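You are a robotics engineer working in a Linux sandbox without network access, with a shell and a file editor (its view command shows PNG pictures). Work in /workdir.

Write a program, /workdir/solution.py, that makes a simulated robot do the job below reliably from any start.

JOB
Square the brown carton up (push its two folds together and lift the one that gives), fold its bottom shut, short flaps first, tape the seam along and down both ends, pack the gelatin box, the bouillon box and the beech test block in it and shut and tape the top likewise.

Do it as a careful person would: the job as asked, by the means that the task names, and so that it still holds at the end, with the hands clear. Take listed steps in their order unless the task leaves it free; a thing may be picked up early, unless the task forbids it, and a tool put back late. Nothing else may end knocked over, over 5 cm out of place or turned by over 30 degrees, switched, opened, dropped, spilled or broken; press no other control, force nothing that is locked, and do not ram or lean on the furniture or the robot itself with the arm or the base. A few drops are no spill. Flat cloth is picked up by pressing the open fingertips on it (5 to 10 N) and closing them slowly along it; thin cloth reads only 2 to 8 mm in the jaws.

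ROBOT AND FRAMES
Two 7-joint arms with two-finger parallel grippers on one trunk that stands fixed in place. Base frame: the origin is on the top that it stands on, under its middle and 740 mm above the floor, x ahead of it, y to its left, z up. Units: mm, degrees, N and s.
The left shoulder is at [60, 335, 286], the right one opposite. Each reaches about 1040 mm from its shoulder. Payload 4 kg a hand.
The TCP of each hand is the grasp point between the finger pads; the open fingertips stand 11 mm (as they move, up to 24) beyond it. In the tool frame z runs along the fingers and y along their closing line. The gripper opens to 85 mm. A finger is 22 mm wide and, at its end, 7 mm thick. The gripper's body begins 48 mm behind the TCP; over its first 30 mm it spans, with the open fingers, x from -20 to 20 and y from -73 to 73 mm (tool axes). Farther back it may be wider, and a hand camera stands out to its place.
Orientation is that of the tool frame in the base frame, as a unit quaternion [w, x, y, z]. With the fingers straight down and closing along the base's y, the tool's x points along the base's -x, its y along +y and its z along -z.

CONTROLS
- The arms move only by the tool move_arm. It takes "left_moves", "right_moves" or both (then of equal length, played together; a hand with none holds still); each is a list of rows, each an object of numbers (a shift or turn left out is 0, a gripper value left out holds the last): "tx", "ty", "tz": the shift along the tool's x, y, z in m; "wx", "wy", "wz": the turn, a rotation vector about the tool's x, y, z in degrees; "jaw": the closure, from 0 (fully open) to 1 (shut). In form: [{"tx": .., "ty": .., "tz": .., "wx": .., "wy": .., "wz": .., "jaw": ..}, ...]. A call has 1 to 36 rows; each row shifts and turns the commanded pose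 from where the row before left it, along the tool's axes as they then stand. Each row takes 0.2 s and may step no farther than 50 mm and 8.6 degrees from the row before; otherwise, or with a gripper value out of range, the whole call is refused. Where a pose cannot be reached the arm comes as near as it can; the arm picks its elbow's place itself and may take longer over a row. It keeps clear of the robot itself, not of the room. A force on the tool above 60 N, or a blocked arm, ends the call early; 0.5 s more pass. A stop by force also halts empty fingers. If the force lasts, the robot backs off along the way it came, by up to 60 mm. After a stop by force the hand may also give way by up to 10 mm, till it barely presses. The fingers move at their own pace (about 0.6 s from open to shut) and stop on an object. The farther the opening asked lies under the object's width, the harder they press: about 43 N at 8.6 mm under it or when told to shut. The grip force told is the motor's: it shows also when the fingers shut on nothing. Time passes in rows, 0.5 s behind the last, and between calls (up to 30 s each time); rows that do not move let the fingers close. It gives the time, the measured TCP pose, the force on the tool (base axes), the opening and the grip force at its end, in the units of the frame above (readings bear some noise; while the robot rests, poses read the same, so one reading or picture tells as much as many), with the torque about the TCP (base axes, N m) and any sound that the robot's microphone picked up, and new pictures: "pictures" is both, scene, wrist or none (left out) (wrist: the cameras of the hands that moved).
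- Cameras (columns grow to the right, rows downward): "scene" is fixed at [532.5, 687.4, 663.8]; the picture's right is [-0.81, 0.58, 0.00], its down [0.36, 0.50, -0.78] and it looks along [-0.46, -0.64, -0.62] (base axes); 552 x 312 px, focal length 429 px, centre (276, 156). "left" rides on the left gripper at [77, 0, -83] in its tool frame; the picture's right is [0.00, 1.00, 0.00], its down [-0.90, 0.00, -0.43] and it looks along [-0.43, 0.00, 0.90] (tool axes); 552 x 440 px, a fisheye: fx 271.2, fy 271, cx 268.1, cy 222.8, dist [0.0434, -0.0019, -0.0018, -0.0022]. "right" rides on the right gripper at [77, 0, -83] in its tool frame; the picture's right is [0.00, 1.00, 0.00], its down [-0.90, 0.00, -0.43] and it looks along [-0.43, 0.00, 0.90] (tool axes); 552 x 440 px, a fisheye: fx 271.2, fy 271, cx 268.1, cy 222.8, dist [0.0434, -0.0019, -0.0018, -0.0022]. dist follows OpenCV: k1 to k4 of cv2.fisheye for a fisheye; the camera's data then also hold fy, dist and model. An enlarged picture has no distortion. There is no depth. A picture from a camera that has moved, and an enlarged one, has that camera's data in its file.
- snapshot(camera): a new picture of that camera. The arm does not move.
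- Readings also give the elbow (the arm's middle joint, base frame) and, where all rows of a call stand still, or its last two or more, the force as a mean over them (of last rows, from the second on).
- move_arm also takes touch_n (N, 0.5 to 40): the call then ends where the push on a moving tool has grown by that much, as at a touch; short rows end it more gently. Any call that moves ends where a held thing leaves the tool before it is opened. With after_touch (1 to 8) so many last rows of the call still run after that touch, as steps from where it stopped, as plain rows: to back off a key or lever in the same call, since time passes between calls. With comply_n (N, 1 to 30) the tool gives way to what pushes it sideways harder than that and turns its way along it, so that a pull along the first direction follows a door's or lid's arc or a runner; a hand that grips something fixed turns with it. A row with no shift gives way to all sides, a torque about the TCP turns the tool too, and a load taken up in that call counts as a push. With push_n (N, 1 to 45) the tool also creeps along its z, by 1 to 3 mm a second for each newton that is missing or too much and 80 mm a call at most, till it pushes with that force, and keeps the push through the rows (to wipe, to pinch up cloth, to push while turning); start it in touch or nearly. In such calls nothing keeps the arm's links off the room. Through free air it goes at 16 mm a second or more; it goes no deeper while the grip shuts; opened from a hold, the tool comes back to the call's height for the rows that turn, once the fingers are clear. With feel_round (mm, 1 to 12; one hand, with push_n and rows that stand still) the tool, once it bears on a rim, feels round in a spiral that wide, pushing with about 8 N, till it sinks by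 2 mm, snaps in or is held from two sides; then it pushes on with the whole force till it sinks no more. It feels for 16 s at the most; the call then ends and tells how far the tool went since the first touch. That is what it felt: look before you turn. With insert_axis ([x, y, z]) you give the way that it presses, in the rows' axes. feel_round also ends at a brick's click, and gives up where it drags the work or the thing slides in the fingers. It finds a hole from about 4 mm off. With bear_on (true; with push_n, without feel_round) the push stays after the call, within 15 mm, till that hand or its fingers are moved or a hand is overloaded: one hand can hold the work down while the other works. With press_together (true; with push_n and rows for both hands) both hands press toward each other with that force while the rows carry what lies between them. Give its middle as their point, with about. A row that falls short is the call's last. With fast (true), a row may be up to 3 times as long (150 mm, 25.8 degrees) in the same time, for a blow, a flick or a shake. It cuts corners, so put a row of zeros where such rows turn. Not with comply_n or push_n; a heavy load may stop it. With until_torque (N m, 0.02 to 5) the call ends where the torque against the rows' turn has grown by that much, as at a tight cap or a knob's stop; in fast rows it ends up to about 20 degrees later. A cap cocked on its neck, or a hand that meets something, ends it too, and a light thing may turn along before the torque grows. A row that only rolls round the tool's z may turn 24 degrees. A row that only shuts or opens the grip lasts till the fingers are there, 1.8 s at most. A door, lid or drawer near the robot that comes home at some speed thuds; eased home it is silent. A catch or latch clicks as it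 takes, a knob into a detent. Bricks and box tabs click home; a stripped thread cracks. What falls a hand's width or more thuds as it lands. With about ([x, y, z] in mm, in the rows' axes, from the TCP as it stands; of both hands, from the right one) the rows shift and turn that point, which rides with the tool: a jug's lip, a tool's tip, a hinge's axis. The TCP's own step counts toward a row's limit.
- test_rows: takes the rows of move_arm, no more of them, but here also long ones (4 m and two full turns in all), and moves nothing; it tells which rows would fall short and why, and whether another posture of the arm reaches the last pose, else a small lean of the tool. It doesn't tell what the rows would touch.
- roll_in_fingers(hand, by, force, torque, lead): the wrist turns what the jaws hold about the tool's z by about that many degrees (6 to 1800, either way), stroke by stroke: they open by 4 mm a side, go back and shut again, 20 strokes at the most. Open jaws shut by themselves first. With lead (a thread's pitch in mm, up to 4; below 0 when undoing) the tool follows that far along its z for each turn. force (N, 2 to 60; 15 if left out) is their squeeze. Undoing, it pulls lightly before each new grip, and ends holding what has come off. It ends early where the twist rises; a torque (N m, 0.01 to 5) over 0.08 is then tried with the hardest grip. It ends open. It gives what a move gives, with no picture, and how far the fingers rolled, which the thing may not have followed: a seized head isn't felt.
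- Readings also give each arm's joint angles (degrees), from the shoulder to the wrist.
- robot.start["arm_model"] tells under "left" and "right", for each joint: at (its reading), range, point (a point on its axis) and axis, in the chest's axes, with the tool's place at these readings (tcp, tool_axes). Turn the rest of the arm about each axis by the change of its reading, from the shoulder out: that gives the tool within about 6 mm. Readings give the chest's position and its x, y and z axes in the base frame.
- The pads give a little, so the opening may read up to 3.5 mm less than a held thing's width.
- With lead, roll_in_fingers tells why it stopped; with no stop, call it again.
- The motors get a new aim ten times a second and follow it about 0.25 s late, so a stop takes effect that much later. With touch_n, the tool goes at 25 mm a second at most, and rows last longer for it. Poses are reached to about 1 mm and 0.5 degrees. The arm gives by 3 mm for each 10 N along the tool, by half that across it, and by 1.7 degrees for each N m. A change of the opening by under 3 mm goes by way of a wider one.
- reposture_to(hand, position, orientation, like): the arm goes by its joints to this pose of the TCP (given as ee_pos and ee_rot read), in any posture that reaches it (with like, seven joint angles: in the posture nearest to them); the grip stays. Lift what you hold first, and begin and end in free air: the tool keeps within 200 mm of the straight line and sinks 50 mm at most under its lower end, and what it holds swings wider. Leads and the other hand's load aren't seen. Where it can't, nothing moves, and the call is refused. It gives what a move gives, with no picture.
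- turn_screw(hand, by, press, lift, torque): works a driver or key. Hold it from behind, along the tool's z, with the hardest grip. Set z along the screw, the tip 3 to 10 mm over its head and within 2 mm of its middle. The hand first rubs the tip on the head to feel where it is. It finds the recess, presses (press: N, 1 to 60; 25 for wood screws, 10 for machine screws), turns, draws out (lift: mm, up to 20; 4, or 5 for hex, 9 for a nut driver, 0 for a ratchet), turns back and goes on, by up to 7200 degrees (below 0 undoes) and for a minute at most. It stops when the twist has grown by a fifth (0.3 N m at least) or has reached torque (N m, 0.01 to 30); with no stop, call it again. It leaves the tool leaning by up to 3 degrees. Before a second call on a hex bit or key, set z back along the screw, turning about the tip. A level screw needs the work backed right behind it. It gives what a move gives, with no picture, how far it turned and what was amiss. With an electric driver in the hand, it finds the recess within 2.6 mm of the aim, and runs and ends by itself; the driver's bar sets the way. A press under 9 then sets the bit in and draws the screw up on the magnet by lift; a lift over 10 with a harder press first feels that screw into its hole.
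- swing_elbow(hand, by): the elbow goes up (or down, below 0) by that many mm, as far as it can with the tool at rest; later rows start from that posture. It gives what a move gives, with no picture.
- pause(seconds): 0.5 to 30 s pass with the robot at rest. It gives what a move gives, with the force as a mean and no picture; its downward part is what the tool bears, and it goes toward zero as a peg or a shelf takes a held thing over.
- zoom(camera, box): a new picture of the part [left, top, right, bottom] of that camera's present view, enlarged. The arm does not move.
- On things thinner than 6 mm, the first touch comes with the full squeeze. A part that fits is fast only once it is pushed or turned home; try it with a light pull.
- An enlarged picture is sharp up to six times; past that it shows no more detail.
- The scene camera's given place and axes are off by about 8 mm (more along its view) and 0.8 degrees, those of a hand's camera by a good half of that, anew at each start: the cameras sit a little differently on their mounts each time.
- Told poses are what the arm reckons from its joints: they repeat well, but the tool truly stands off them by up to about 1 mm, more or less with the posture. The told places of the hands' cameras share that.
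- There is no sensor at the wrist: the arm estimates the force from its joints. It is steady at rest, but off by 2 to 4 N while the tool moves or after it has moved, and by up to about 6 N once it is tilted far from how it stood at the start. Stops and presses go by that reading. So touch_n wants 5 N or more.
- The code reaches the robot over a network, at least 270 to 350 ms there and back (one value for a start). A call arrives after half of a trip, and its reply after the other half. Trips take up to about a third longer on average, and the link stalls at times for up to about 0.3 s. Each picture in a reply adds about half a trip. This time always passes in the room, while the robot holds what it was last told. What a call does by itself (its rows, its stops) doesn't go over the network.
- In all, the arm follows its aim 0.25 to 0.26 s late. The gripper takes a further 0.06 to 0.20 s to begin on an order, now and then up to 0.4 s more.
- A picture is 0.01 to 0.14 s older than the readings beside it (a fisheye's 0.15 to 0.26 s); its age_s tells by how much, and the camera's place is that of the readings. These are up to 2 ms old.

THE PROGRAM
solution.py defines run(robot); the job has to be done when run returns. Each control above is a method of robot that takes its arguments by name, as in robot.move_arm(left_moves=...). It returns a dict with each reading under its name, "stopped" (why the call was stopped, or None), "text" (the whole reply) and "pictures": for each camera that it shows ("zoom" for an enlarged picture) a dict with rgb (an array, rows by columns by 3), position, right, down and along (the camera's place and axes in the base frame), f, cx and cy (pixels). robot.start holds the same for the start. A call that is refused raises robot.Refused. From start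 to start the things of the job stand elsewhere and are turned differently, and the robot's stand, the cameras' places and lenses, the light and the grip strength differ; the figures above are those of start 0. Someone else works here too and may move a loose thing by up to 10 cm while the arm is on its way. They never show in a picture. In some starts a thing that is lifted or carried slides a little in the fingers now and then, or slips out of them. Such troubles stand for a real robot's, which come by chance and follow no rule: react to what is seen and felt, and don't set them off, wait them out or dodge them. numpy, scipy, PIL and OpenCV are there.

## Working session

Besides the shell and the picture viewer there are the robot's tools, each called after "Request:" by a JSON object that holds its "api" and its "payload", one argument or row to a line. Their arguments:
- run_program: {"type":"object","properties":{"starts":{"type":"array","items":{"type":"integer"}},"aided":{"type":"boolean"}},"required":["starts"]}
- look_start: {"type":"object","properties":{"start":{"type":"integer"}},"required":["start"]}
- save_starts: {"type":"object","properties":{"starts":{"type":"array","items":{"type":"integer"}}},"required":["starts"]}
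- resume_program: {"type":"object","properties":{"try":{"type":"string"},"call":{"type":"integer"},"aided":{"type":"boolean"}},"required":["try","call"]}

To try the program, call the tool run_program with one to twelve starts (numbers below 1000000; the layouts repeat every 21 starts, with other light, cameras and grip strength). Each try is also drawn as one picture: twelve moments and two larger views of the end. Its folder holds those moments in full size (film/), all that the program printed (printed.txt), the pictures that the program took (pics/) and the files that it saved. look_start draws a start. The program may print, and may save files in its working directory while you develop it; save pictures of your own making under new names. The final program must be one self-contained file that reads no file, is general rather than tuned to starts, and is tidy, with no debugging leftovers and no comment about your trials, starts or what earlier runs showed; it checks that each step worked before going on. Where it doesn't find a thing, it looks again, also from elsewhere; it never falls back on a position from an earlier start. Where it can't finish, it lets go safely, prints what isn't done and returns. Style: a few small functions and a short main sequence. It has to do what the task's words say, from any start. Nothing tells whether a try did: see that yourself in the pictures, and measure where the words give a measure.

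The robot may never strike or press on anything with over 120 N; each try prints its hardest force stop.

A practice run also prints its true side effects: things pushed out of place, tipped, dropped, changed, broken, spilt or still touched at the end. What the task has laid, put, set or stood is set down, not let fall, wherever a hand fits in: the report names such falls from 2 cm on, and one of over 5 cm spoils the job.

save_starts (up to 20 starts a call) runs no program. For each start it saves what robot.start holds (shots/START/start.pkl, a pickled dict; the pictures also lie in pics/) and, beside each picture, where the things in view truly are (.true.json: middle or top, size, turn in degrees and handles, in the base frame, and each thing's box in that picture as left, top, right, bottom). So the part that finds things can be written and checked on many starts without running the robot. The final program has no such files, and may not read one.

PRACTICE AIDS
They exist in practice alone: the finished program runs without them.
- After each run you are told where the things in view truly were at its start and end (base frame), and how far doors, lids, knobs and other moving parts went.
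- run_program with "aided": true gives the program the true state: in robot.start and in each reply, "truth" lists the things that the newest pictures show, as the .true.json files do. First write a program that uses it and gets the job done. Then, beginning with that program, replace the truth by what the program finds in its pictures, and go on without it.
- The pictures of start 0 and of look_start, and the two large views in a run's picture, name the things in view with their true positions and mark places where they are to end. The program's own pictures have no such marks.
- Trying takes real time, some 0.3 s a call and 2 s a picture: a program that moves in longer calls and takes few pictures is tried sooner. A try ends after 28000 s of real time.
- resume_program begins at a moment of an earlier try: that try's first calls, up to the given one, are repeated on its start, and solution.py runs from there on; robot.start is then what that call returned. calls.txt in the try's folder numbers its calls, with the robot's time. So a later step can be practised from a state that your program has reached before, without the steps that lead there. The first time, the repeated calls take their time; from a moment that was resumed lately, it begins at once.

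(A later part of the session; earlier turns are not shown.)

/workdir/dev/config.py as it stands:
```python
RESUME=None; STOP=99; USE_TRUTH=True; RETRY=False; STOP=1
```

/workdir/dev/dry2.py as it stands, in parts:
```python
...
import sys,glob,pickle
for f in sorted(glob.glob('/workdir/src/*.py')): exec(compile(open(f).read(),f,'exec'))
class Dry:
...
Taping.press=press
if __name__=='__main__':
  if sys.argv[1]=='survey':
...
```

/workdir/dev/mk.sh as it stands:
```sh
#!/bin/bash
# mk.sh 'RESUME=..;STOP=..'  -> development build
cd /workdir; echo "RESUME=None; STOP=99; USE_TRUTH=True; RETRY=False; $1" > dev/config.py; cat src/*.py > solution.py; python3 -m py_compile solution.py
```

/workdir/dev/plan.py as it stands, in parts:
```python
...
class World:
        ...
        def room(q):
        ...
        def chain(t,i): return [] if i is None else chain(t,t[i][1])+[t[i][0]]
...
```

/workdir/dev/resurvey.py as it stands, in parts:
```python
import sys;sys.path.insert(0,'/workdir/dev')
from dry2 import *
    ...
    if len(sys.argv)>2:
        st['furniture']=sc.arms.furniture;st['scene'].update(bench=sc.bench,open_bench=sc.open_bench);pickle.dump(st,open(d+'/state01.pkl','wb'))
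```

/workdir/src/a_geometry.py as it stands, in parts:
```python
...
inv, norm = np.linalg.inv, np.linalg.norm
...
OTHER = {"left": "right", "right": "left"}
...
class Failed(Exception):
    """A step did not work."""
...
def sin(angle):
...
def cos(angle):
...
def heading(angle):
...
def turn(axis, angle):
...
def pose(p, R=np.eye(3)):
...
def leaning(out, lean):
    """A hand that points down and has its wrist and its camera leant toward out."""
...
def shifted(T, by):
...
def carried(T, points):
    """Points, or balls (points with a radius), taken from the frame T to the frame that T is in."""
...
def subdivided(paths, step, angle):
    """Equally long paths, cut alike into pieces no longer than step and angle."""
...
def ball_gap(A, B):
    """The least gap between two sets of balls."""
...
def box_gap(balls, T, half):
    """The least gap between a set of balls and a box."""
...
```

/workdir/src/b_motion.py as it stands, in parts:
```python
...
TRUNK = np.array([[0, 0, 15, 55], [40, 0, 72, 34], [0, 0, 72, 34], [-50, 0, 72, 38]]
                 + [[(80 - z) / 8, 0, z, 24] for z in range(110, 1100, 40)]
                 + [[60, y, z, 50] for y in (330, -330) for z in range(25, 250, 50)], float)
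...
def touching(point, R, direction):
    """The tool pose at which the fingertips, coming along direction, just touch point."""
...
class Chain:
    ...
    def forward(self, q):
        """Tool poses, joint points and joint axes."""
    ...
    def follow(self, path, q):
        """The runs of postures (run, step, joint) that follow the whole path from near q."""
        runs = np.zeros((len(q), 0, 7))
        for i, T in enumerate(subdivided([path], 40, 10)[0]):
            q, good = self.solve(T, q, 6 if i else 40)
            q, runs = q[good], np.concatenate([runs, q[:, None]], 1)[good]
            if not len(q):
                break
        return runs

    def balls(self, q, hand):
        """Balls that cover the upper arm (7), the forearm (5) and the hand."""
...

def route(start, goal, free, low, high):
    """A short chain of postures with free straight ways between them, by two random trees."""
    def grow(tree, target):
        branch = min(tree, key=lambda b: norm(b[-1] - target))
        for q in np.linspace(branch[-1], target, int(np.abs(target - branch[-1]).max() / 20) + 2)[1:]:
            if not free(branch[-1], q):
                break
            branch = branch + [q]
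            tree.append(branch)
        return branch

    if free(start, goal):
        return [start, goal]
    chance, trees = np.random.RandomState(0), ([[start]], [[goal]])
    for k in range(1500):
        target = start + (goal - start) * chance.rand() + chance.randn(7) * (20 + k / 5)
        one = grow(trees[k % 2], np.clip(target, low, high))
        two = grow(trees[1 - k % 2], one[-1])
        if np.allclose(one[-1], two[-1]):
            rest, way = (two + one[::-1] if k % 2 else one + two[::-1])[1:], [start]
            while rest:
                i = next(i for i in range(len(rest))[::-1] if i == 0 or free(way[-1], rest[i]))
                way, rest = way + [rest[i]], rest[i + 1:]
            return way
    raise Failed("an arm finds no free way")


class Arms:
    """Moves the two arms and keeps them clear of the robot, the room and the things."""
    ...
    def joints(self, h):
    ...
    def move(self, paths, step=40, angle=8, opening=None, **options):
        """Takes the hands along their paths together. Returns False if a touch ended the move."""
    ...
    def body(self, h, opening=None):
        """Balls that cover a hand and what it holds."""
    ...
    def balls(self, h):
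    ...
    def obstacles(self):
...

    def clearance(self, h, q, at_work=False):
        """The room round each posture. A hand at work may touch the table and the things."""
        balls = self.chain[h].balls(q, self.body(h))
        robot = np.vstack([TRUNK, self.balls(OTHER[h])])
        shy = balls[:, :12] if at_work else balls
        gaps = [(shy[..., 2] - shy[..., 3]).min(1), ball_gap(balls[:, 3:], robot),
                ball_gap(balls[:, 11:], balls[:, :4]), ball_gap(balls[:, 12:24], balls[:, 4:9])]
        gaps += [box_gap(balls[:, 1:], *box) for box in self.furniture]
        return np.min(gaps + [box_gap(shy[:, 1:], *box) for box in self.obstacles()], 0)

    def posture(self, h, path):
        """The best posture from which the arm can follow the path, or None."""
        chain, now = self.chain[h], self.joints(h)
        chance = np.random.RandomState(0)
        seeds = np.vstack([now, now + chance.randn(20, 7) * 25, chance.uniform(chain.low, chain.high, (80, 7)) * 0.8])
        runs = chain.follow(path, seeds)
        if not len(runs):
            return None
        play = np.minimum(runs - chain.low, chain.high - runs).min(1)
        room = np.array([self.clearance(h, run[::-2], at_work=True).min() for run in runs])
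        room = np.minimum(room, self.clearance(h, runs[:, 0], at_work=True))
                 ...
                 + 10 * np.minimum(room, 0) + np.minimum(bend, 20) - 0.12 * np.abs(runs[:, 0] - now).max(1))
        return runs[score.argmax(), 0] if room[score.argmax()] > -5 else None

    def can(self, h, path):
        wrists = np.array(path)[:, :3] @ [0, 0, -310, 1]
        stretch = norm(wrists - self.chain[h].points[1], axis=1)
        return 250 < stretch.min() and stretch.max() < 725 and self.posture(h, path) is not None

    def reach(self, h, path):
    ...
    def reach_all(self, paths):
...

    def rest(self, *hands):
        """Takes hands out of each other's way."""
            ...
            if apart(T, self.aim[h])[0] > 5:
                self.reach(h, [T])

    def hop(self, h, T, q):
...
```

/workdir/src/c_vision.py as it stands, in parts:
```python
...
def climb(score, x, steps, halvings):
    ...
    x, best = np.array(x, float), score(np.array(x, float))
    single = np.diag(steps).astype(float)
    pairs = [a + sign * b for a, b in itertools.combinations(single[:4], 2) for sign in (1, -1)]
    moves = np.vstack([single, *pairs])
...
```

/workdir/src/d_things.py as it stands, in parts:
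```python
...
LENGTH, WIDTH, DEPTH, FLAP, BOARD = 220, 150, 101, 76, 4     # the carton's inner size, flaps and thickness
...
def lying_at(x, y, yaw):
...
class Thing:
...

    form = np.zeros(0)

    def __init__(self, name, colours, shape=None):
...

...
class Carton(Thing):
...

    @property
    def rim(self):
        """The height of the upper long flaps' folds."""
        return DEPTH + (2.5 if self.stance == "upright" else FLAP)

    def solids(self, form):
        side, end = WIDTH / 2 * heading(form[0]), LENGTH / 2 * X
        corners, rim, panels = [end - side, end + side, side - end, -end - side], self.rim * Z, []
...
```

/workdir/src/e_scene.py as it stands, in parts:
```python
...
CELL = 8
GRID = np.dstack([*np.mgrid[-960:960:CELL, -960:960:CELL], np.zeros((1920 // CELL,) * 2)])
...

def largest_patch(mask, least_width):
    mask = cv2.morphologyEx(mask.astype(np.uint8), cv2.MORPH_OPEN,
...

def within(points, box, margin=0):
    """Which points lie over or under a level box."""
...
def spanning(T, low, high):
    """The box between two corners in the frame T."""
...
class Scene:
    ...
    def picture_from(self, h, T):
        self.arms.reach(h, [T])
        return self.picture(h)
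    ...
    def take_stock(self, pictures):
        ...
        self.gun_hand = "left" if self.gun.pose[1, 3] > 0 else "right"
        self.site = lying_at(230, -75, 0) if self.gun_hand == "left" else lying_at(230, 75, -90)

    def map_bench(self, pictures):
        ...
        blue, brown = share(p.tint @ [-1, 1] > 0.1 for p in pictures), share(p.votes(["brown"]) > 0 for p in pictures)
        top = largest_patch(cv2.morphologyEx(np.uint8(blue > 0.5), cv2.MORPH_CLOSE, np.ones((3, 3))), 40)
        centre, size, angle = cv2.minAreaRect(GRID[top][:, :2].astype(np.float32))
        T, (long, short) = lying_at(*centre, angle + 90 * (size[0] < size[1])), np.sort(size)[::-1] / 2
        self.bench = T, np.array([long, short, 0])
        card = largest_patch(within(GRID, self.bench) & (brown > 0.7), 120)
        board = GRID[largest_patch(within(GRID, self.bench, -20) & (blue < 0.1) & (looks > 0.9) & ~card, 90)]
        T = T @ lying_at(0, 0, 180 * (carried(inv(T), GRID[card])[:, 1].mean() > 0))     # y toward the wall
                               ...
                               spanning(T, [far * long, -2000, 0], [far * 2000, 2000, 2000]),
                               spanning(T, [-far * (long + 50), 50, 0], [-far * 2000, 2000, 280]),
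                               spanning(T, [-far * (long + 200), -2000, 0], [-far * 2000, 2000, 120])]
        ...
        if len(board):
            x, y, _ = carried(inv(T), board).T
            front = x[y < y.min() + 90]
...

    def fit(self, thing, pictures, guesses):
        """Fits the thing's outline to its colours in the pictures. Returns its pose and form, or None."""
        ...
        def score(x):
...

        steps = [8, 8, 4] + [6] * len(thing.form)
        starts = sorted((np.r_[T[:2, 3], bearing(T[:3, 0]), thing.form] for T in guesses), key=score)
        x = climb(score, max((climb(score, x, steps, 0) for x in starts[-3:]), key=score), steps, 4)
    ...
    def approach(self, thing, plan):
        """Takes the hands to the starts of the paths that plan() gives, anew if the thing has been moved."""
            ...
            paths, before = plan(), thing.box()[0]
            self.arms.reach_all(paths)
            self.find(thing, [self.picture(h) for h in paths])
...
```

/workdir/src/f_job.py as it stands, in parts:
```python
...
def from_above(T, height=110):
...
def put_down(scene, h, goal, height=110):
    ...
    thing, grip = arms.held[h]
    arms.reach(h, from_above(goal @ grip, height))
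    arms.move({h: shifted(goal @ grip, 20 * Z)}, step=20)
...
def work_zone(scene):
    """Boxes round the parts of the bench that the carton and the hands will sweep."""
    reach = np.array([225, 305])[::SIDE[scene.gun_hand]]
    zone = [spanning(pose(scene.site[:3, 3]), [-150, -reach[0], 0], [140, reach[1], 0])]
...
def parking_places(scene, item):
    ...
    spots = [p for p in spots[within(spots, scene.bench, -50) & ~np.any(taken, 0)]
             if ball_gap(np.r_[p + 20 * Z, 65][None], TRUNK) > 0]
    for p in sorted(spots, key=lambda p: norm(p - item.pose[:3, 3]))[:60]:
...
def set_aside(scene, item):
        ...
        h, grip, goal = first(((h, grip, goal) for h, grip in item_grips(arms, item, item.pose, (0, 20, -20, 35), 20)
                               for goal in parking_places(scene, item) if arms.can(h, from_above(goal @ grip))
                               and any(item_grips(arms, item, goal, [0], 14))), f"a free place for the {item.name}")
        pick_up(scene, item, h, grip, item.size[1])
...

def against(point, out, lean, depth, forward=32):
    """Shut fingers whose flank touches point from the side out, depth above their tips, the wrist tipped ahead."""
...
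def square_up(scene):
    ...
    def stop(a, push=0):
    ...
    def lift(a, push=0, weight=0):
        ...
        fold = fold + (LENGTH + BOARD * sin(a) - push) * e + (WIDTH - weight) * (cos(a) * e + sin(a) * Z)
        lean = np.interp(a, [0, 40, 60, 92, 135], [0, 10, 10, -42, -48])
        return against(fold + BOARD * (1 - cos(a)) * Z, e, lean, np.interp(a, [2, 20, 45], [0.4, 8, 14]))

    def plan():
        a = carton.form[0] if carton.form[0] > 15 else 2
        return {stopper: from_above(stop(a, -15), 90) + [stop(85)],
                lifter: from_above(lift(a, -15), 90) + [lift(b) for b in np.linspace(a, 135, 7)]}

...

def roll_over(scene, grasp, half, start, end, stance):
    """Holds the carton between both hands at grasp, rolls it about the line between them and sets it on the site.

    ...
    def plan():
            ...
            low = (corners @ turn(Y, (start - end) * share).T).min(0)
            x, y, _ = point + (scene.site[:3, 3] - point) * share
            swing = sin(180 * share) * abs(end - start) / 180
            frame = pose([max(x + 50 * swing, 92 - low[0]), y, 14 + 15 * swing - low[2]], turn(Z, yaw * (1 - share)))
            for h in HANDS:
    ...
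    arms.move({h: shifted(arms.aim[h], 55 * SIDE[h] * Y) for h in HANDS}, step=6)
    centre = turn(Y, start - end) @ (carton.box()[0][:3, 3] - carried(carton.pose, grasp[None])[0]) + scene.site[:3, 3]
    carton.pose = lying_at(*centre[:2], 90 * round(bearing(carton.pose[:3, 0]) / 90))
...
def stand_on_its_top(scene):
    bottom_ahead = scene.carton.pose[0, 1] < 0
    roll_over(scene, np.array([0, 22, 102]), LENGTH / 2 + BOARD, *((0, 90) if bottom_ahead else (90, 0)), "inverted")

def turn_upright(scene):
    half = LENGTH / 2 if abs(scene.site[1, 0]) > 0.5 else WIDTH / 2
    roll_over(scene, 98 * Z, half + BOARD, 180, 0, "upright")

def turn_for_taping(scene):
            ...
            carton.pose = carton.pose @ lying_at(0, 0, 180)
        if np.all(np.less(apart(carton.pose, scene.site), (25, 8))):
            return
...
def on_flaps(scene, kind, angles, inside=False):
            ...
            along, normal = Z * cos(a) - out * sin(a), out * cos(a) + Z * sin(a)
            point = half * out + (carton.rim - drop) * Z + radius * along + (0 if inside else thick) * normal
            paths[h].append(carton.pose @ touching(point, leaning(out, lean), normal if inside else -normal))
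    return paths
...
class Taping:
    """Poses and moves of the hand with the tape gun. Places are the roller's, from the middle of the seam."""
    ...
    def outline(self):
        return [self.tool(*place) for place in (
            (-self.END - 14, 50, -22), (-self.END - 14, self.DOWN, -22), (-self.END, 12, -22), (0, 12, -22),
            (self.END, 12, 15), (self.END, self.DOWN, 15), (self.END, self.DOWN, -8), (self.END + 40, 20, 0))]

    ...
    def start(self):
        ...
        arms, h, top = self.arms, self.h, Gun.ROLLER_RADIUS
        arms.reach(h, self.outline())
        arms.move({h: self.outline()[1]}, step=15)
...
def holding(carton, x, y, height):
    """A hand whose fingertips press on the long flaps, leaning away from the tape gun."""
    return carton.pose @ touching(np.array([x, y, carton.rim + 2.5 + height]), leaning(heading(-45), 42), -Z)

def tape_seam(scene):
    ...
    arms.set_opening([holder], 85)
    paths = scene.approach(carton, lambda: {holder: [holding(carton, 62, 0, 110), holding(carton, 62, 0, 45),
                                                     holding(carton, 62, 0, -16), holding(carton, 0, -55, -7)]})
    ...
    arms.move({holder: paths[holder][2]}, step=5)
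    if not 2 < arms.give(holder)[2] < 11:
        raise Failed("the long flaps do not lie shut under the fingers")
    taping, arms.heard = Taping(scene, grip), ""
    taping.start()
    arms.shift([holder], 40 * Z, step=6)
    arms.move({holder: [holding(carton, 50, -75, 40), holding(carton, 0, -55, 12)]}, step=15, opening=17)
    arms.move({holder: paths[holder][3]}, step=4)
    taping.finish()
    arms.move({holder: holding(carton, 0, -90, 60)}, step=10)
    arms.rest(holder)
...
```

```bash
cd /workdir; cat > dev/ed.py <<'E'
import glob
def sub(old,new,count=1):
    hits=[f for f in glob.glob('/workdir/src/*.py') if old in open(f).read()]
    assert len(hits)==1,(hits,old[:70])
    s=open(hits[0]).read();assert count==0 or s.count(old)==count,(s.count(old),old[:70]);open(hits[0],'w').write(s.replace(old,new))
def span(a,b,new):
    hits=[f for f in glob.glob('/workdir/src/[a-y]*.py') if a in open(f).read()]
    assert len(hits)==1,(hits,a[:70])
    s=open(hits[0]).read();assert s.count(a)==1,a;i=s.index(a);j=s.index(b,i) if b else len(s);open(hits[0],'w').write(s[:i]+new+s[j:])
E
python3 - <<'E'
import sys;sys.path.insert(0,'/workdir/dev')
from ed import *
span('def largest_patch','def within','''def without_specks(mask, least_width):
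    disc = cv2.getStructuringElement(cv2.MORPH_ELLIPSE, (least_width // CELL | 1,) * 2)
    return cv2.morphologyEx(np.uint8(mask), cv2.MORPH_OPEN, disc)


def largest_patch(mask):
    _, labels, stats, _ = cv2.connectedComponentsWithStats(without_specks(mask, 100))
    return labels == 1 + np.argmax(np.r_[stats[1:, cv2.CC_STAT_AREA], 0])


''')
span('        top = largest_patch(','        centre, size, angle','''        top = without_specks(cv2.morphologyEx(np.uint8(blue > 0.5), cv2.MORPH_CLOSE, np.ones((3, 3))), 110) > 0
''')
sub("(brown > 0.7), 120)","(brown > 0.7))")
sub("(blue < 0.1) & (looks > 0.9) & ~card, 90)]","(blue < 0.35) & (looks > 0.9) & ~card)]")
span('            x, y, _ = carried(inv(T), board).T','    def fit(','''            def front(frame):
                points = carried(inv(frame), board)
                return points[points[:, 1] < points[:, 1].min() + 50]

            T = max((T @ lying_at(0, 0, yaw) for yaw in range(-30, 31, 2)), key=lambda frame: len(front(frame)))
            (left, y, _), (right, _, _) = front(T).min(0) - CELL, front(T).max(0) + CELL
            self.arms.furniture.append(spanning(T @ pose(y * Y, turn(X, -25)), [left, 0, 0], [right, 250, 310]))
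            self.open_bench &= ~within(GRID, spanning(T, [left - 20, y - 20, 0], [right + 20, 2000, 0]))

''')
sub('''        lean = np.interp(a, [0, 40, 60, 92, 135], [0, 10, 10, -42, -48])
        return against(fold + BOARD * (1 - cos(a)) * Z, e, lean, np.interp(a, [2, 20, 45], [0.4, 8, 14]))''',
'''        lean, depth = np.interp(a, [0, 40, 60, 92], [0, 10, 10, -42]), np.interp(a, [2, 20, 45], [0.4, 8, 14])
        return against(fold + BOARD * (1 - cos(a)) * Z, e, lean, depth, np.interp(a, [60, 135], [32, 18]))''')
sub("depth, forward=32)","depth, forward)")
sub('''    def posture(self, h, path):
        """The best posture from which the arm can follow the path, or None."""''','''    def posture(self, h, path, least_room=-10):
        """The best posture from which the arm can follow the path, or None."""''')
sub("if room[score.argmax()] > -5 else","if room[score.argmax()] > least_room else")
sub("def can(self, h, path):","def can(self, h, path, least_room=0):")
sub("self.posture(h, path) is not None\n","self.posture(h, path, least_room) is not None\n")
sub("if arms.can(h, from_above(goal @ grip))\n","if arms.can(h, from_above(goal @ grip), 25)\n")
sub('''             if ball_gap(np.r_[p + 20 * Z, 65][None], TRUNK) > 0]''','''             if ball_gap(ball := np.r_[p + 20 * Z, 70][None], TRUNK) > 0
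             and all(box_gap(ball, *box) > 0 for box in scene.arms.furniture)]''')
sub("        steps = [8, 8, 4] + [6] * len(thing.form)\n","        steps = [8, 8, 4, *thing.give]\n")
sub("    form = np.zeros(0)\n","    form = give = np.zeros(0)                                # what bends in it, and the steps to try that in\n")
sub('''    @property
    def rim(self):''','''    @property
    def give(self):
        return [4, 0, 0 if self.stance == "lying" else 8]

    @property
    def rim(self):''')
sub("heading(form[0]), LENGTH","heading(max(form[0], 2)), LENGTH")
sub("    single = np.diag(steps).astype(float)\n","    single = np.diag(steps)[np.nonzero(steps)]\n")
E
python3 dev/resurvey.py '036*' save; dev/mk.sh; python3 dev/dry2.py '036*' 1
```

```text
6_start0 [-24. 176.] 90.0 [600. 352.] [-144.  -48. -144.  424.] carton [1.5 1. ] -0.0 [2. 0. 0.]
_start12 [-134.6  107.3] 134.1 [600.6 356.2] [ -30.7 -115.5 -315.   247.2] carton [1.4 1.1] 0.0 [2. 0. 0.]
_start14 [ 276. -124.] 90.0 [596. 356.] [ 410.5  239.6  349.7 -193. ] carton [ 2.3 -1.1] -0.0 [2. 0. 0.]
_start16 [-24. 168.] 90.0 [592. 352.] [-125.3 -103.2  -62.3  345.1] carton [-0.3  0.2] -0.0 [2. 0. 0.]
_start19 [-138.  106.] 135.0 [596.8 356.4] [ -88.9 -110.5 -363.3  253.7] carton [1.5 1.5] 0.0 [2. 0. 0.]
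6_start2 [ 275.7 -121.2] 90.8 [597.7 352.5] [ 406.   207.4  412.3 -224.8] carton [1.9 0.3] 0.3 [2. 0. 0.]
6_start3 [-133.9  106. ] 134.6 [596.3 351.8] [ -66.  -133.9 -398.9  203.9] carton [ 0.7 -0.7] 0.3 [2. 0. 0.]
6_start9 [-24. 176.] 90.0 [600. 352.] [-126.  -109.3  -78.1  346. ] carton [1.7 0.2] -0.5 [2. 0. 0.]
/workdir/runs/036_start0 FAILED 5 square the carton up Failed('the left arm cannot reach [226. 211. 113.]')
reached 5 call 83 clock 212 real 4
/workdir/runs/036_start12 FAILED 5 square the carton up Failed('the left arm cannot reach [226. 211. 113.]')
reached 5 call 75 clock 206 real 5
  #68 t=183 r[ 58.2 185.9  32.5] F[ 1 -1  2] w=85.0  !!!! gap 9
   #69 t=185 r[ 58.2 185.9  20.5] F[ 1 -1  2] w=85.0  !!!! gap 9
/workdir/runs/036_start14 FAILED 5 square the carton up Failed('the right arm cannot reach [ 226. -211.  113.]')
reached 5 call 65 clock 173 real 5
/workdir/runs/036_start16 FAILED 5 square the carton up Failed('the left arm cannot reach [226. 211. 113.]')
reached 5 call 66 clock 191 real 5
/workdir/runs/036_start19 FAILED 5 square the carton up Failed('the left arm cannot reach [226. 211. 113.]')
reached 5 call 82 clock 221 real 10
/workdir/runs/036_start2 FAILED 5 square the carton up Failed('the right arm cannot reach [ 226. -211.  113.]')
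reached 5 call 66 clock 180 real 3
  #47 t=135 r[119. 230.  35.] F[3 2 0] w=85.0  !!!! gap 5
   #48 t=136 r[119. 230.  35.] F[3 2 0] w=60  !!!! gap 5
   #49 t=138 r[119. 230. 145.] F[3 2 0] w=60  !!!! gap 2
/workdir/runs/036_start3 FAILED 5 square the carton up Failed('the left arm cannot reach [226. 211. 113.]')
reached 5 call 73 clock 198 real 4
/workdir/runs/036_start9 FAILED 5 square the carton up Failed('the left arm cannot reach [226. 211. 113.]')
reached 5 call 80 clock 217 real 6
```

```bash
cd /workdir; python3 - <<'E'
s=open('dev/dry2.py').read()
s=s.replace("if __name__=='__main__':",'''_reach=Arms.reach
def reach(s,h,path,*a,**k):
    try: return _reach(s,h,path,*a,**k)
    except Failed:
        ch=s.chain[h];seeds=np.random.RandomState(1).uniform(ch.low,ch.high,(200,7))*0.8;runs=ch.follow(path,seeds)
        print('WHY',h,'runs',len(runs),'stretch',norm(np.array(path)[:,:3]@[0,0,-310,1]-ch.points[1],axis=1).round()[::max(1,len(path)//10)])
        if not len(runs): print('   prefix',[(k,len(ch.follow(path[:k],seeds))) for k in range(1,len(path)+1,max(1,len(path)//8))])
        else:
            res=[]
            for r in runs:
                B=ch.balls(r,s.body(h));res.append([ball_gap(B[:,3:],TRUNK).min(),ball_gap(B[:,3:],s.balls(OTHER[h])).min(),ball_gap(B[:,11:],B[:,:4]).min(),ball_gap(B[:,12:24],B[:,4:9]).min(),min(box_gap(B[:,1:],*b).min() for b in s.furniture),min(box_gap(B[:,1:12],*b).min() for b in s.obstacles()),(B[:,:12,2]-B[:,:12,3]).min()])
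            print('   trunk other self self2 furn things table',np.round(max(res,key=min)))
        raise
Arms.reach=reach
if __name__=='__main__':''')
open('dev/dry2.py','w').write(s)
E
python3 dev/dry2.py '036*t[02]' 1
```

```text
/workdir/runs/036_start0 WHY left runs 39 stretch [364. 353. 358. 352. 362. 423. 565. 615. 652.]
   trunk other self self2 furn things table [129. -53. 109.  57. 188. 188. 224.]
FAILED 5 square the carton up Failed('the left arm cannot reach [226. 211. 113.]')
reached 5 call 83 clock 212 real 4
/workdir/runs/036_start2 WHY right runs 40 stretch [361. 349. 355. 348. 359. 420. 563. 613. 650.]
   trunk other self self2 furn things table [128. -53. 108.  57.  88.  88. 224.]
FAILED 5 square the carton up Failed('the right arm cannot reach [ 226. -211.  113.]')
reached 5 call 66 clock 180 real 3
  #47 t=135 r[119. 230.  35.] F[3 2 0] w=85.0  !!!! gap 5
   #48 t=136 r[119. 230.  35.] F[3 2 0] w=60  !!!! gap 5
   #49 t=138 r[119. 230. 145.] F[3 2 0] w=60  !!!! gap 2
```

```bash
cd /workdir; python3 - <<'E'
import sys;sys.path.insert(0,'/workdir/dev')
from ed import *
span('    def clearance(self','    def rest(self','''    def clearance(self, h, q, at_work=False, in_step=False):
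        """The room round each posture. A hand at work may touch things; an arm in step is judged elsewhere."""
        balls = self.chain[h].balls(q, self.body(h))
        robot = TRUNK if in_step else np.vstack([TRUNK, self.balls(OTHER[h])])
        shy = balls[:, :12] if at_work else balls
        gaps = [(shy[..., 2] - shy[..., 3]).min(1), ball_gap(balls[:, 3:], robot),
                ball_gap(balls[:, 11:], balls[:, :4]), ball_gap(balls[:, 12:24], balls[:, 4:9])]
        gaps += [box_gap(balls[:, 1:], *box) for box in self.furniture]
        return np.min(gaps + [box_gap(shy[:, 1:], *box) for box in self.obstacles()], 0)

    def ways(self, h, path, in_step):
        """The better ways of following the path, each as its ease, its room, its first posture and its balls."""
        chain, now = self.chain[h], self.joints(h)
        chance, ways = np.random.RandomState(0), []
        seeds = np.vstack([now, now + chance.randn(20, 7) * 25, chance.uniform(chain.low, chain.high, (100, 7)) * 0.8])
        for run in chain.follow(path, seeds):
            play, some = np.minimum(run - chain.low, chain.high - run).min(0), np.vstack([run[:-1:len(run) // 12 + 1], run[-1]])
            ease = (8 * np.sqrt(np.minimum(play, 30)).sum() + min(np.abs(run[:, [1, 5]]).min(), 20)
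                    - 0.12 * np.abs(run[0] - now).max())
            ways.append((ease, self.clearance(h, some, True, in_step).min(), run[0], chain.balls(some, self.body(h))))
        return sorted(ways, key=lambda way: -merit(*way[:2]))[:25]

    def postures(self, paths, least_room=-10):
        """The best postures from which one arm, or both in step, can follow these paths, or None."""
        choices, fine = [], subdivided(list(paths.values()), 40, 10)
        for ways in itertools.product(*(self.ways(h, path, len(paths) == 2) for h, path in zip(paths, fine))):
            ease, rooms, starts, balls = zip(*ways)
            room = min(*rooms, ball_gap(*balls).min() if len(balls) == 2 else np.inf)
            if room > least_room:
                choices.append((merit(sum(ease), room), dict(zip(paths, starts))))
        return max(choices, key=lambda choice: choice[0])[1] if choices else None

    def can(self, h, path, least_room=8):
        stretch = norm(np.array(path)[:, :3] @ [0, 0, -310, 1] - self.chain[h].points[1], axis=1)
        return 250 < stretch.min() and stretch.max() < 725 and self.postures({h: path}, least_room) is not None

    def reach(self, paths):
        """Takes the hands through free air to the starts of their paths, ready to follow them."""
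        goals = self.postures(paths)
        if goals is None:
            raise Failed(f"out of reach for the {' and the '.join(paths)} arm")
        order = sorted(paths, key=lambda h: -ball_gap(self.chain[h].balls(goals[h][None], self.body(h))[0], self.balls(OTHER[h])))
        if len(order) == 2 and self.clearance(order[0], goals[order[0]][None], True) < 0:
            self.rest(order[1])
        for h in order:
            self.travel(h, paths[h][0], goals[h])

    def travel(self, h, T, goal):
        chain, ends = self.chain[h], np.array([self.joints(h), goal])
        end_room = self.clearance(h, ends)

        def free(a, b):
            q = np.linspace(a, b, int(np.abs(a - b).max() / 3) + 2)
            wanted = (end_room - 2 + 0.5 * np.abs(q[:, None] - ends).max(2)).min(1)
            return (self.clearance(h, q) > np.minimum(wanted, 25)).all()

        def hops(a, b):
            p = chain.forward(np.linspace(a, b, 9))[0][:, :3, 3]
            if p[:, 2].min() > p[[0, -1], 2].min() - 30 and norm(p - np.linspace(p[0], p[-1], 9), axis=1).max() < 150:
                return [b]
            return hops(a, (a + b) / 2) + hops((a + b) / 2, b)

        way = route(*ends, free, chain.low + 3, chain.high - 3)
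        stations = np.array([q for a, b in zip(way, way[1:]) for q in hops(a, b)])
        for q, station in zip(stations, [*chain.forward(stations)[0][:-1], T]):
            self.hop(h, station, q)

''')
sub("enumerate(subdivided([path], 40, 10)[0])","enumerate(path)")
sub('''def route(start''','''def merit(ease, room):
    return ease + 10 * np.sqrt(np.clip(room, 0, 80)) + 10 * min(room, 0)


def route(start''')
sub("self.reach(h, [T])","self.reach({h: [T]})")
sub("self.arms.reach(h, [T])","self.arms.reach({h: [T]})")
sub("self.arms.reach_all(paths)","self.arms.reach(paths)")
sub("arms.reach(h, from_above(goal @ grip, height))","arms.reach({h: from_above(goal @ grip, height)})")
sub("arms.reach(h, self.outline())","arms.reach({h: self.outline()})")
sub('''        return {stopper: from_above(stop(a, -15), 90) + [stop(85)],
                lifter: from_above(lift(a, -15), 90) + [lift(b) for b in np.linspace(a, 135, 7)]}''',
'''        return {stopper: from_above(stop(a, -15), 90) + [stop(55), stop(88), *[shifted(stop(88, -130), 40 * Z)] * 2],
                lifter: from_above(lift(a, -15), 90) + [lift(55), lift(88), lift(88), lift(135)]}''')
s=open('dev/dry2.py').read()
s=s.replace('''def reach(s,h,path,*a,**k):
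    try: return _reach(s,h,path,*a,**k)
    except Failed:
        ch''','''def reach(s,paths):
    try: return _reach(s,paths)
    except Failed:
      for h,path in paths.items():
        path=subdivided([path],40,10)[0]
        ch''').replace("        raise\n","      raise\n")
open('dev/dry2.py','w').write(s)
E
dev/mk.sh; python3 dev/dry2.py '036*t[02]' 1
```

```text
/workdir/runs/036_start0 WHY left runs 0 stretch [298. 290. 288. 282. 272. 266. 260. 254. 247. 241. 234. 228. 222. 219. 218. 221. 228. 240.]
   prefix [(1, 110), (3, 79), (5, 79), (7, 79), (9, 63), (11, 7), (13, 0), (15, 0), (17, 0)]
WHY right runs 34 stretch [353. 333. 324. 319. 311. 306. 302. 298. 293. 289. 285. 281. 278. 276. 277. 280. 287. 297.]
   trunk other self self2 furn things table [ 57. 349.  81. 154.  28.  28.  50.]
FAILED 6 stand it bottom up Failed('out of reach for the left and the right arm')
reached 6 call 94 clock 247 real 5
/workdir/runs/036_start2 WHY left runs 40 stretch [335. 313. 303. 297. 292. 291. 292. 296. 300. 306. 311. 315. 318. 323. 329. 335. 341. 348.]
   trunk other self self2 furn things table [ 65. 343. 101. 169. -29. -29.  50.]
WHY right runs 41 stretch [270. 260. 257. 249. 243. 241. 242. 246. 251. 257. 262. 267. 271. 276. 283. 290. 297. 304.]
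   trunk other self self2 furn things table [ 81. 352.  82. 205.  64.  -3.  50.]
FAILED 6 stand it bottom up Failed('out of reach for the left and the right arm')
reached 6 call 77 clock 213 real 5
```

```bash
cd /workdir; python3 - <<'E'
import sys;sys.path.insert(0,'/workdir/dev')
from ed import *
sub("[-far * (long + 50), 50, 0]","[-far * (long + 150), 100, 0]")
sub("def roll_over(scene, grasp, half, start, end, stance):","def roll_over(scene, grasp, half, start, end, goal, stance):")
sub("and sets it on the site.","and sets it down at goal.")
sub("x, y, _ = point + (scene.site[:3, 3] - point) * share\n            swing = sin(180 * share) * abs(end - start) / 180\n","x, y, _ = point + (goal - point) * share\n")
sub("frame = pose([max(x + 50 * swing, 92 - low[0]), y, 14 + 15 * swing - low[2]], turn(Z, yaw * (1 - share)))",
    "x = max(x + 55 * sin(180 * share ** 0.8), 92 - low[0])\n            frame = pose([x, y, 12 - low[2]], turn(Z, yaw * (1 - share)))")
sub("grasp[None])[0]) + scene.site[:3, 3]","grasp[None])[0]) + goal")
sub("-19 * Z","-16 * Z")
span("    bottom_ahead =","def turn_upright","""    angles, x = ((0, 90), 222) if scene.carton.pose[0, 1] < 0 else ((90, 0), 250)
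    roll_over(scene, np.array([0, 22, 102]), LENGTH / 2 + BOARD, *angles, x * X, "inverted")


""")
sub('180, 0, "upright")','180, 0, scene.site[:3, 3], "upright")')
E
dev/mk.sh; python3 dev/dry2.py '036*t[02]' 1
```

```text
/workdir/runs/036_start0 WHY left runs 69 stretch [418. 362. 362. 401. 429. 469. 525. 592. 663. 648. 585. 587. 651.]
   trunk other self self2 furn things table [ 34. -48. 143. 143. 226. 254. 224.]
FAILED 9 tape the bottom Failed('out of reach for the left arm')
reached 9 call 154 clock 410 real 7
  #130 t=349 l[388.9 -75.  248.3] F[1 0 1] w=25.0 r[ 71.1 -75.  248.3] F[3 0 2] w=25.0  !!!! gap 6
   #139 t=375 l[230.  -52.2 203.2] F[1 0 1] w=42.0 r[230.  -97.8 203.2] F[3 0 2] w=42.0  !!!! gap -5
/workdir/runs/036_start2 WHY left runs 41 stretch [335. 313. 303. 298. 296. 297. 299. 303. 308. 314. 318. 323. 326. 329. 331. 332. 334. 335.]
   trunk other self self2 furn things table [ 65. 316. 109. 198. -23. -23.  50.]
WHY right runs 65 stretch [270. 260. 257. 251. 252. 257. 263. 272. 280. 290. 298. 306. 312. 318. 323. 327. 331. 335.]
   trunk other self self2 furn things table [ 81. 381.  87. 198.  37.  -3.  50.]
FAILED 6 stand it bottom up Failed('out of reach for the left and the right arm')
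reached 6 call 77 clock 213 real 5
```

```bash
cd /workdir; python3 - <<'E'
import sys;sys.path.insert(0,'/workdir/dev')
from ed import *
span("    paths = scene.approach(carton, lambda: {holder:","    if not 2 < arms.give","""    taping = Taping(scene, grip)
    holds = [(62, 0, 110)] + 3 * [(62, 0, -16)] + 5 * [(0, -55, -7)]
    paths = scene.approach(carton, lambda: {h: taping.outline(), holder: [holding(carton, *hold) for hold in holds]})
    arms.move({holder: holding(carton, 62, 0, 45)})
    arms.move({holder: paths[holder][1]}, step=5)
""")
sub('''    taping, arms.heard = Taping(scene, grip), ""\n''','''    arms.heard = ""\n''')
sub("paths[holder][3]","paths[holder][-1]")
sub("        arms.reach({h: self.outline()})\n        arms.move({h: self.outline()[1]}, step=15)","        arms.move({h: self.outline()[:2]}, step=15)")
sub("(0, 12, -22),\n            (self.END, 12, 15)","(-5, 12, -22),\n            (0, 12, -22), (self.END, 12, 15)")
s=open('dev/dry2.py').read()
s=s.replace("min(box_gap(B[:,1:],*b).min() for b in s.furniture),min(box_gap(B[:,1:12],*b).min() for b in s.obstacles()),","*[box_gap(B[:,1:],*b).min() for b in s.furniture],min(box_gap(B[:,1:12],*b).min() for b in s.obstacles()[len(s.furniture):]),").replace("furn things","furn*5 things")
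open('dev/dry2.py','w').write(s)
E
dev/mk.sh; python3 dev/dry2.py '036*t[02]' 1
```

```text
/workdir/runs/036_start0 WHY right runs 0 stretch [318. 291. 265. 265. 264. 263. 261. 258. 255. 252. 248. 245. 240. 236. 231. 227. 222.]
   prefix [(1, 148), (3, 140), (5, 140), (7, 140), (9, 140), (11, 106), (13, 84), (15, 0), (17, 0)]
WHY left runs 129 stretch [393. 372. 352. 352. 349. 345. 340. 335. 330. 325. 319. 313. 308. 302. 297. 292. 288.]
   trunk other self self2 furn*5 things table [135. 195. 116. 218. 418. 322. 518. 594. 309. 239. 224.]
FAILED 11 open the top wide Failed('out of reach for the right and the left arm')
reached 11 call 214 clock 561 real 11
  #130 t=349 l[388.9 -75.  248.3] F[1 0 1] w=25.0 r[ 71.1 -75.  248.3] F[3 0 2] w=25.0  !!!! gap 6
   #139 t=375 l[230.  -52.2 203.2] F[1 0 1] w=42.0 r[230.  -97.8 203.2] F[3 0 2] w=42.0  !!!! gap -5
/workdir/runs/036_start2 WHY left runs 41 stretch [335. 313. 303. 298. 296. 297. 299. 303. 308. 314. 318. 323. 326. 329. 331. 332. 334. 335.]
   trunk other self self2 furn*5 things table [ 65. 316. 109. 198. 152. 831. -23.  56.  72.  44.  50.]
WHY right runs 65 stretch [270. 260. 257. 251. 252. 257. 263. 272. 280. 290. 298. 306. 312. 318. 323. 327. 331. 335.]
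   trunk other self self2 furn*5 things table [ 81. 381.  87. 198. 154.  37. 577. 723.  75.  -3.  50.]
FAILED 6 stand it bottom up Failed('out of reach for the left and the right arm')
reached 6 call 77 clock 213 real 5
```

```bash
cd /workdir; python3 - <<'E'
import sys,glob,pickle;sys.path.insert(0,'/workdir/dev')
from ed import *
sub("[-far * (long + 150), 100, 0]","[-far * (long + 220), 100, 0]")
sub('lying_at(230, -75, 0) if self.gun_hand == "left" else lying_at(230, 75, -90)','lying_at(230, -88, 0) if self.gun_hand == "left" else lying_at(230, 88, -90)')
sub("(25, 8))","(12, 5))")
sub("touching(point, leaning(out, lean), normal if inside else -normal))","touching(point, R, normal if inside else -normal))")
sub("            point = half * out +","            R = leaning(out, np.interp(a, [-30, 25], [0, lean]))\n            point = half * out +")
sub("reach = np.array([225, 305])","reach = np.array([170, 345])")
s=open('dev/resurvey.py').read().replace("open_bench=sc.open_bench)","open_bench=sc.open_bench,site=sc.site)");open('dev/resurvey.py','w').write(s)
E
dev/mk.sh; python3 dev/resurvey.py '036*' save >/dev/null; python3 dev/dry2.py '036*t[02]' 1
```

```text
/workdir/runs/036_start0 reached 17 call 337 clock 867 real 21
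  #127 t=349 l[230.  -65.2 203.2] F[1 0 1] w=42.0 r[ 230.  -110.8  203.2] F[3 0 2] w=42.0  !!!! gap -5
   #283 t=738 l[230.   63.  157.2] F[1 0 1] w=42.0 r[ 230.  -239.   157.2] F[3 0 2] w=42.0  !!!! gap 8
   #284 t=742 l[230.  -65.2 129.7] F[1 0 1] w=42.0 r[ 230.  -110.8  129.7] F[3 0 2] w=42.0  !!!! gap -5
/workdir/runs/036_start2 WHY left runs 0 stretch [323. 267. 272. 267. 264. 261. 257. 263. 255. 246. 236. 225. 216.]
   prefix [(1, 127), (4, 115), (7, 114), (10, 114), (13, 112), (16, 103), (19, 70), (22, 0), (25, 0)]
WHY right runs 120 stretch [395. 351. 366. 360. 360. 365. 366. 383. 378. 370. 360. 349. 336.]
   trunk other self self2 furn*5 things table [104.   2. 142. 210. 331. 336. 632. 606. 158. 147. 224.]
FAILED 15 fold the top shut Failed('out of reach for the left and the right arm')
reached 15 call 260 clock 687 real 19
  #121 t=334 l[207.2  88.  203.2] F[ 0 -1  0] w=42.0 r[252.8  88.  203.2] F[3 2 0] w=42.0  !!!! gap -5
   #152 t=413 l[169.6  82.6 216.5] F[ 0 -1  0] w=17.0  !!!! gap 5
   #153 t=415 l[169.6  82.6 197.5] F[ 0 -1  0] w=17.0  !!!! gap 1
   #154 t=418 r[232.    8.1 441.7] F[3 2 0] w=22  !!!! gap 1
```

```bash
cd /workdir; python3 - <<'E'
import sys,glob,pickle;sys.path.insert(0,'/workdir/dev')
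from ed import *
sub("lying_at(230, 88, -90)","lying_at(236, 88, -90)")
sub("np.interp(a, [-30, 25], [0, lean])","np.interp(a, [-30, 25, 100, 150], [0, lean, lean, 0])")
sub("reach = np.array([170, 345])","reach = np.array([245, 315])")
sub("leaning(heading(-45), 42)","leaning(heading(-43), 39)")
sub("(0, -55, -7)","(15, -55, -7)");sub("carton, 0, -55, 12","carton, 15, -55, 12");sub("carton, 0, -90, 60","carton, 15, -60, 60");sub("carton, 50, -75, 40","carton, 50, -58, 35")
E
dev/mk.sh; python3 dev/resurvey.py '036*' save >/dev/null; python3 dev/dry2.py '036*' 1 | grep -v "gap -5"
```

```text
/workdir/runs/036_start0 reached 17 call 357 clock 919 real 25
   #302 t=790 l[230.   63.  157.2] F[1 0 1] w=42.0 r[ 230.  -239.   157.2] F[3 0 2] w=42.0  !!!! gap 8
/workdir/runs/036_start12 WHY left runs 54 stretch [315. 307. 319. 312. 295. 278. 266. 249. 255. 275. 300.]
   trunk other self self2 furn*5 things table [113. 325.  86. 246. 535. 528. 542. 407. 286. 263.  39.]
WHY right runs 26 stretch [374. 342. 353. 348. 334. 320. 310. 295. 299. 315. 336.]
   trunk other self self2 furn*5 things table [  57.  326.   67.   74.  149. 1045.  -33.  -27.  238.  142.   39.]
FAILED 10 turn the carton over Failed('out of reach for the left and the right arm')
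reached 10 call 196 clock 521 real 14
/workdir/runs/036_start14 reached 17 call 341 clock 901 real 20
   #250 t=665 r[ 13. 237. 151.] F[-1  1 -2] w=60  !!!! gap 8
/workdir/runs/036_start16 reached 17 call 335 clock 881 real 23
   #283 t=755 l[230.   63.  157.2] F[ 2 -1 -1] w=42.0 r[ 230.  -239.   157.2] F[ 0 -1 -1] w=42.0  !!!! gap 3
/workdir/runs/036_start19 WHY left runs 54 stretch [319. 312. 324. 317. 300. 282. 270. 254. 261. 280. 305.]
   trunk other self self2 furn*5 things table [113. 325.  86. 246. 533. 532. 533. 398. 337. 264.  39.]
WHY right runs 26 stretch [374. 342. 353. 348. 334. 320. 310. 295. 299. 315. 336.]
   trunk other self self2 furn*5 things table [  57.  326.   67.   74.  144. 1040.  -43.  -30.  292.  142.   39.]
FAILED 10 turn the carton over Failed('out of reach for the left and the right arm')
reached 10 call 196 clock 510 real 13
/workdir/runs/036_start2 reached 17 call 344 clock 918 real 20
/workdir/runs/036_start3 WHY left runs 55 stretch [317. 310. 322. 315. 298. 280. 268. 252. 259. 278. 303.]
   trunk other self self2 furn*5 things table [113. 325.  86. 246. 528. 525. 536. 402. 325. 263.  39.]
WHY right runs 26 stretch [374. 342. 353. 348. 334. 320. 309. 295. 299. 315. 336.]
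   trunk other self self2 furn*5 things table [  57.  326.   67.   74.  140. 1038.  -40.  -29.  249.  142.   39.]
FAILED 10 turn the carton over Failed('out of reach for the left and the right arm')
reached 10 call 191 clock 504 real 11
/workdir/runs/036_start9 reached 17 call 338 clock 876 real 19
   #286 t=751 l[230.   63.  157.2] F[-1  2  0] w=42.0 r[ 230.  -239.   157.2] F[-1  2 -1] w=42.0  !!!! gap 4
```

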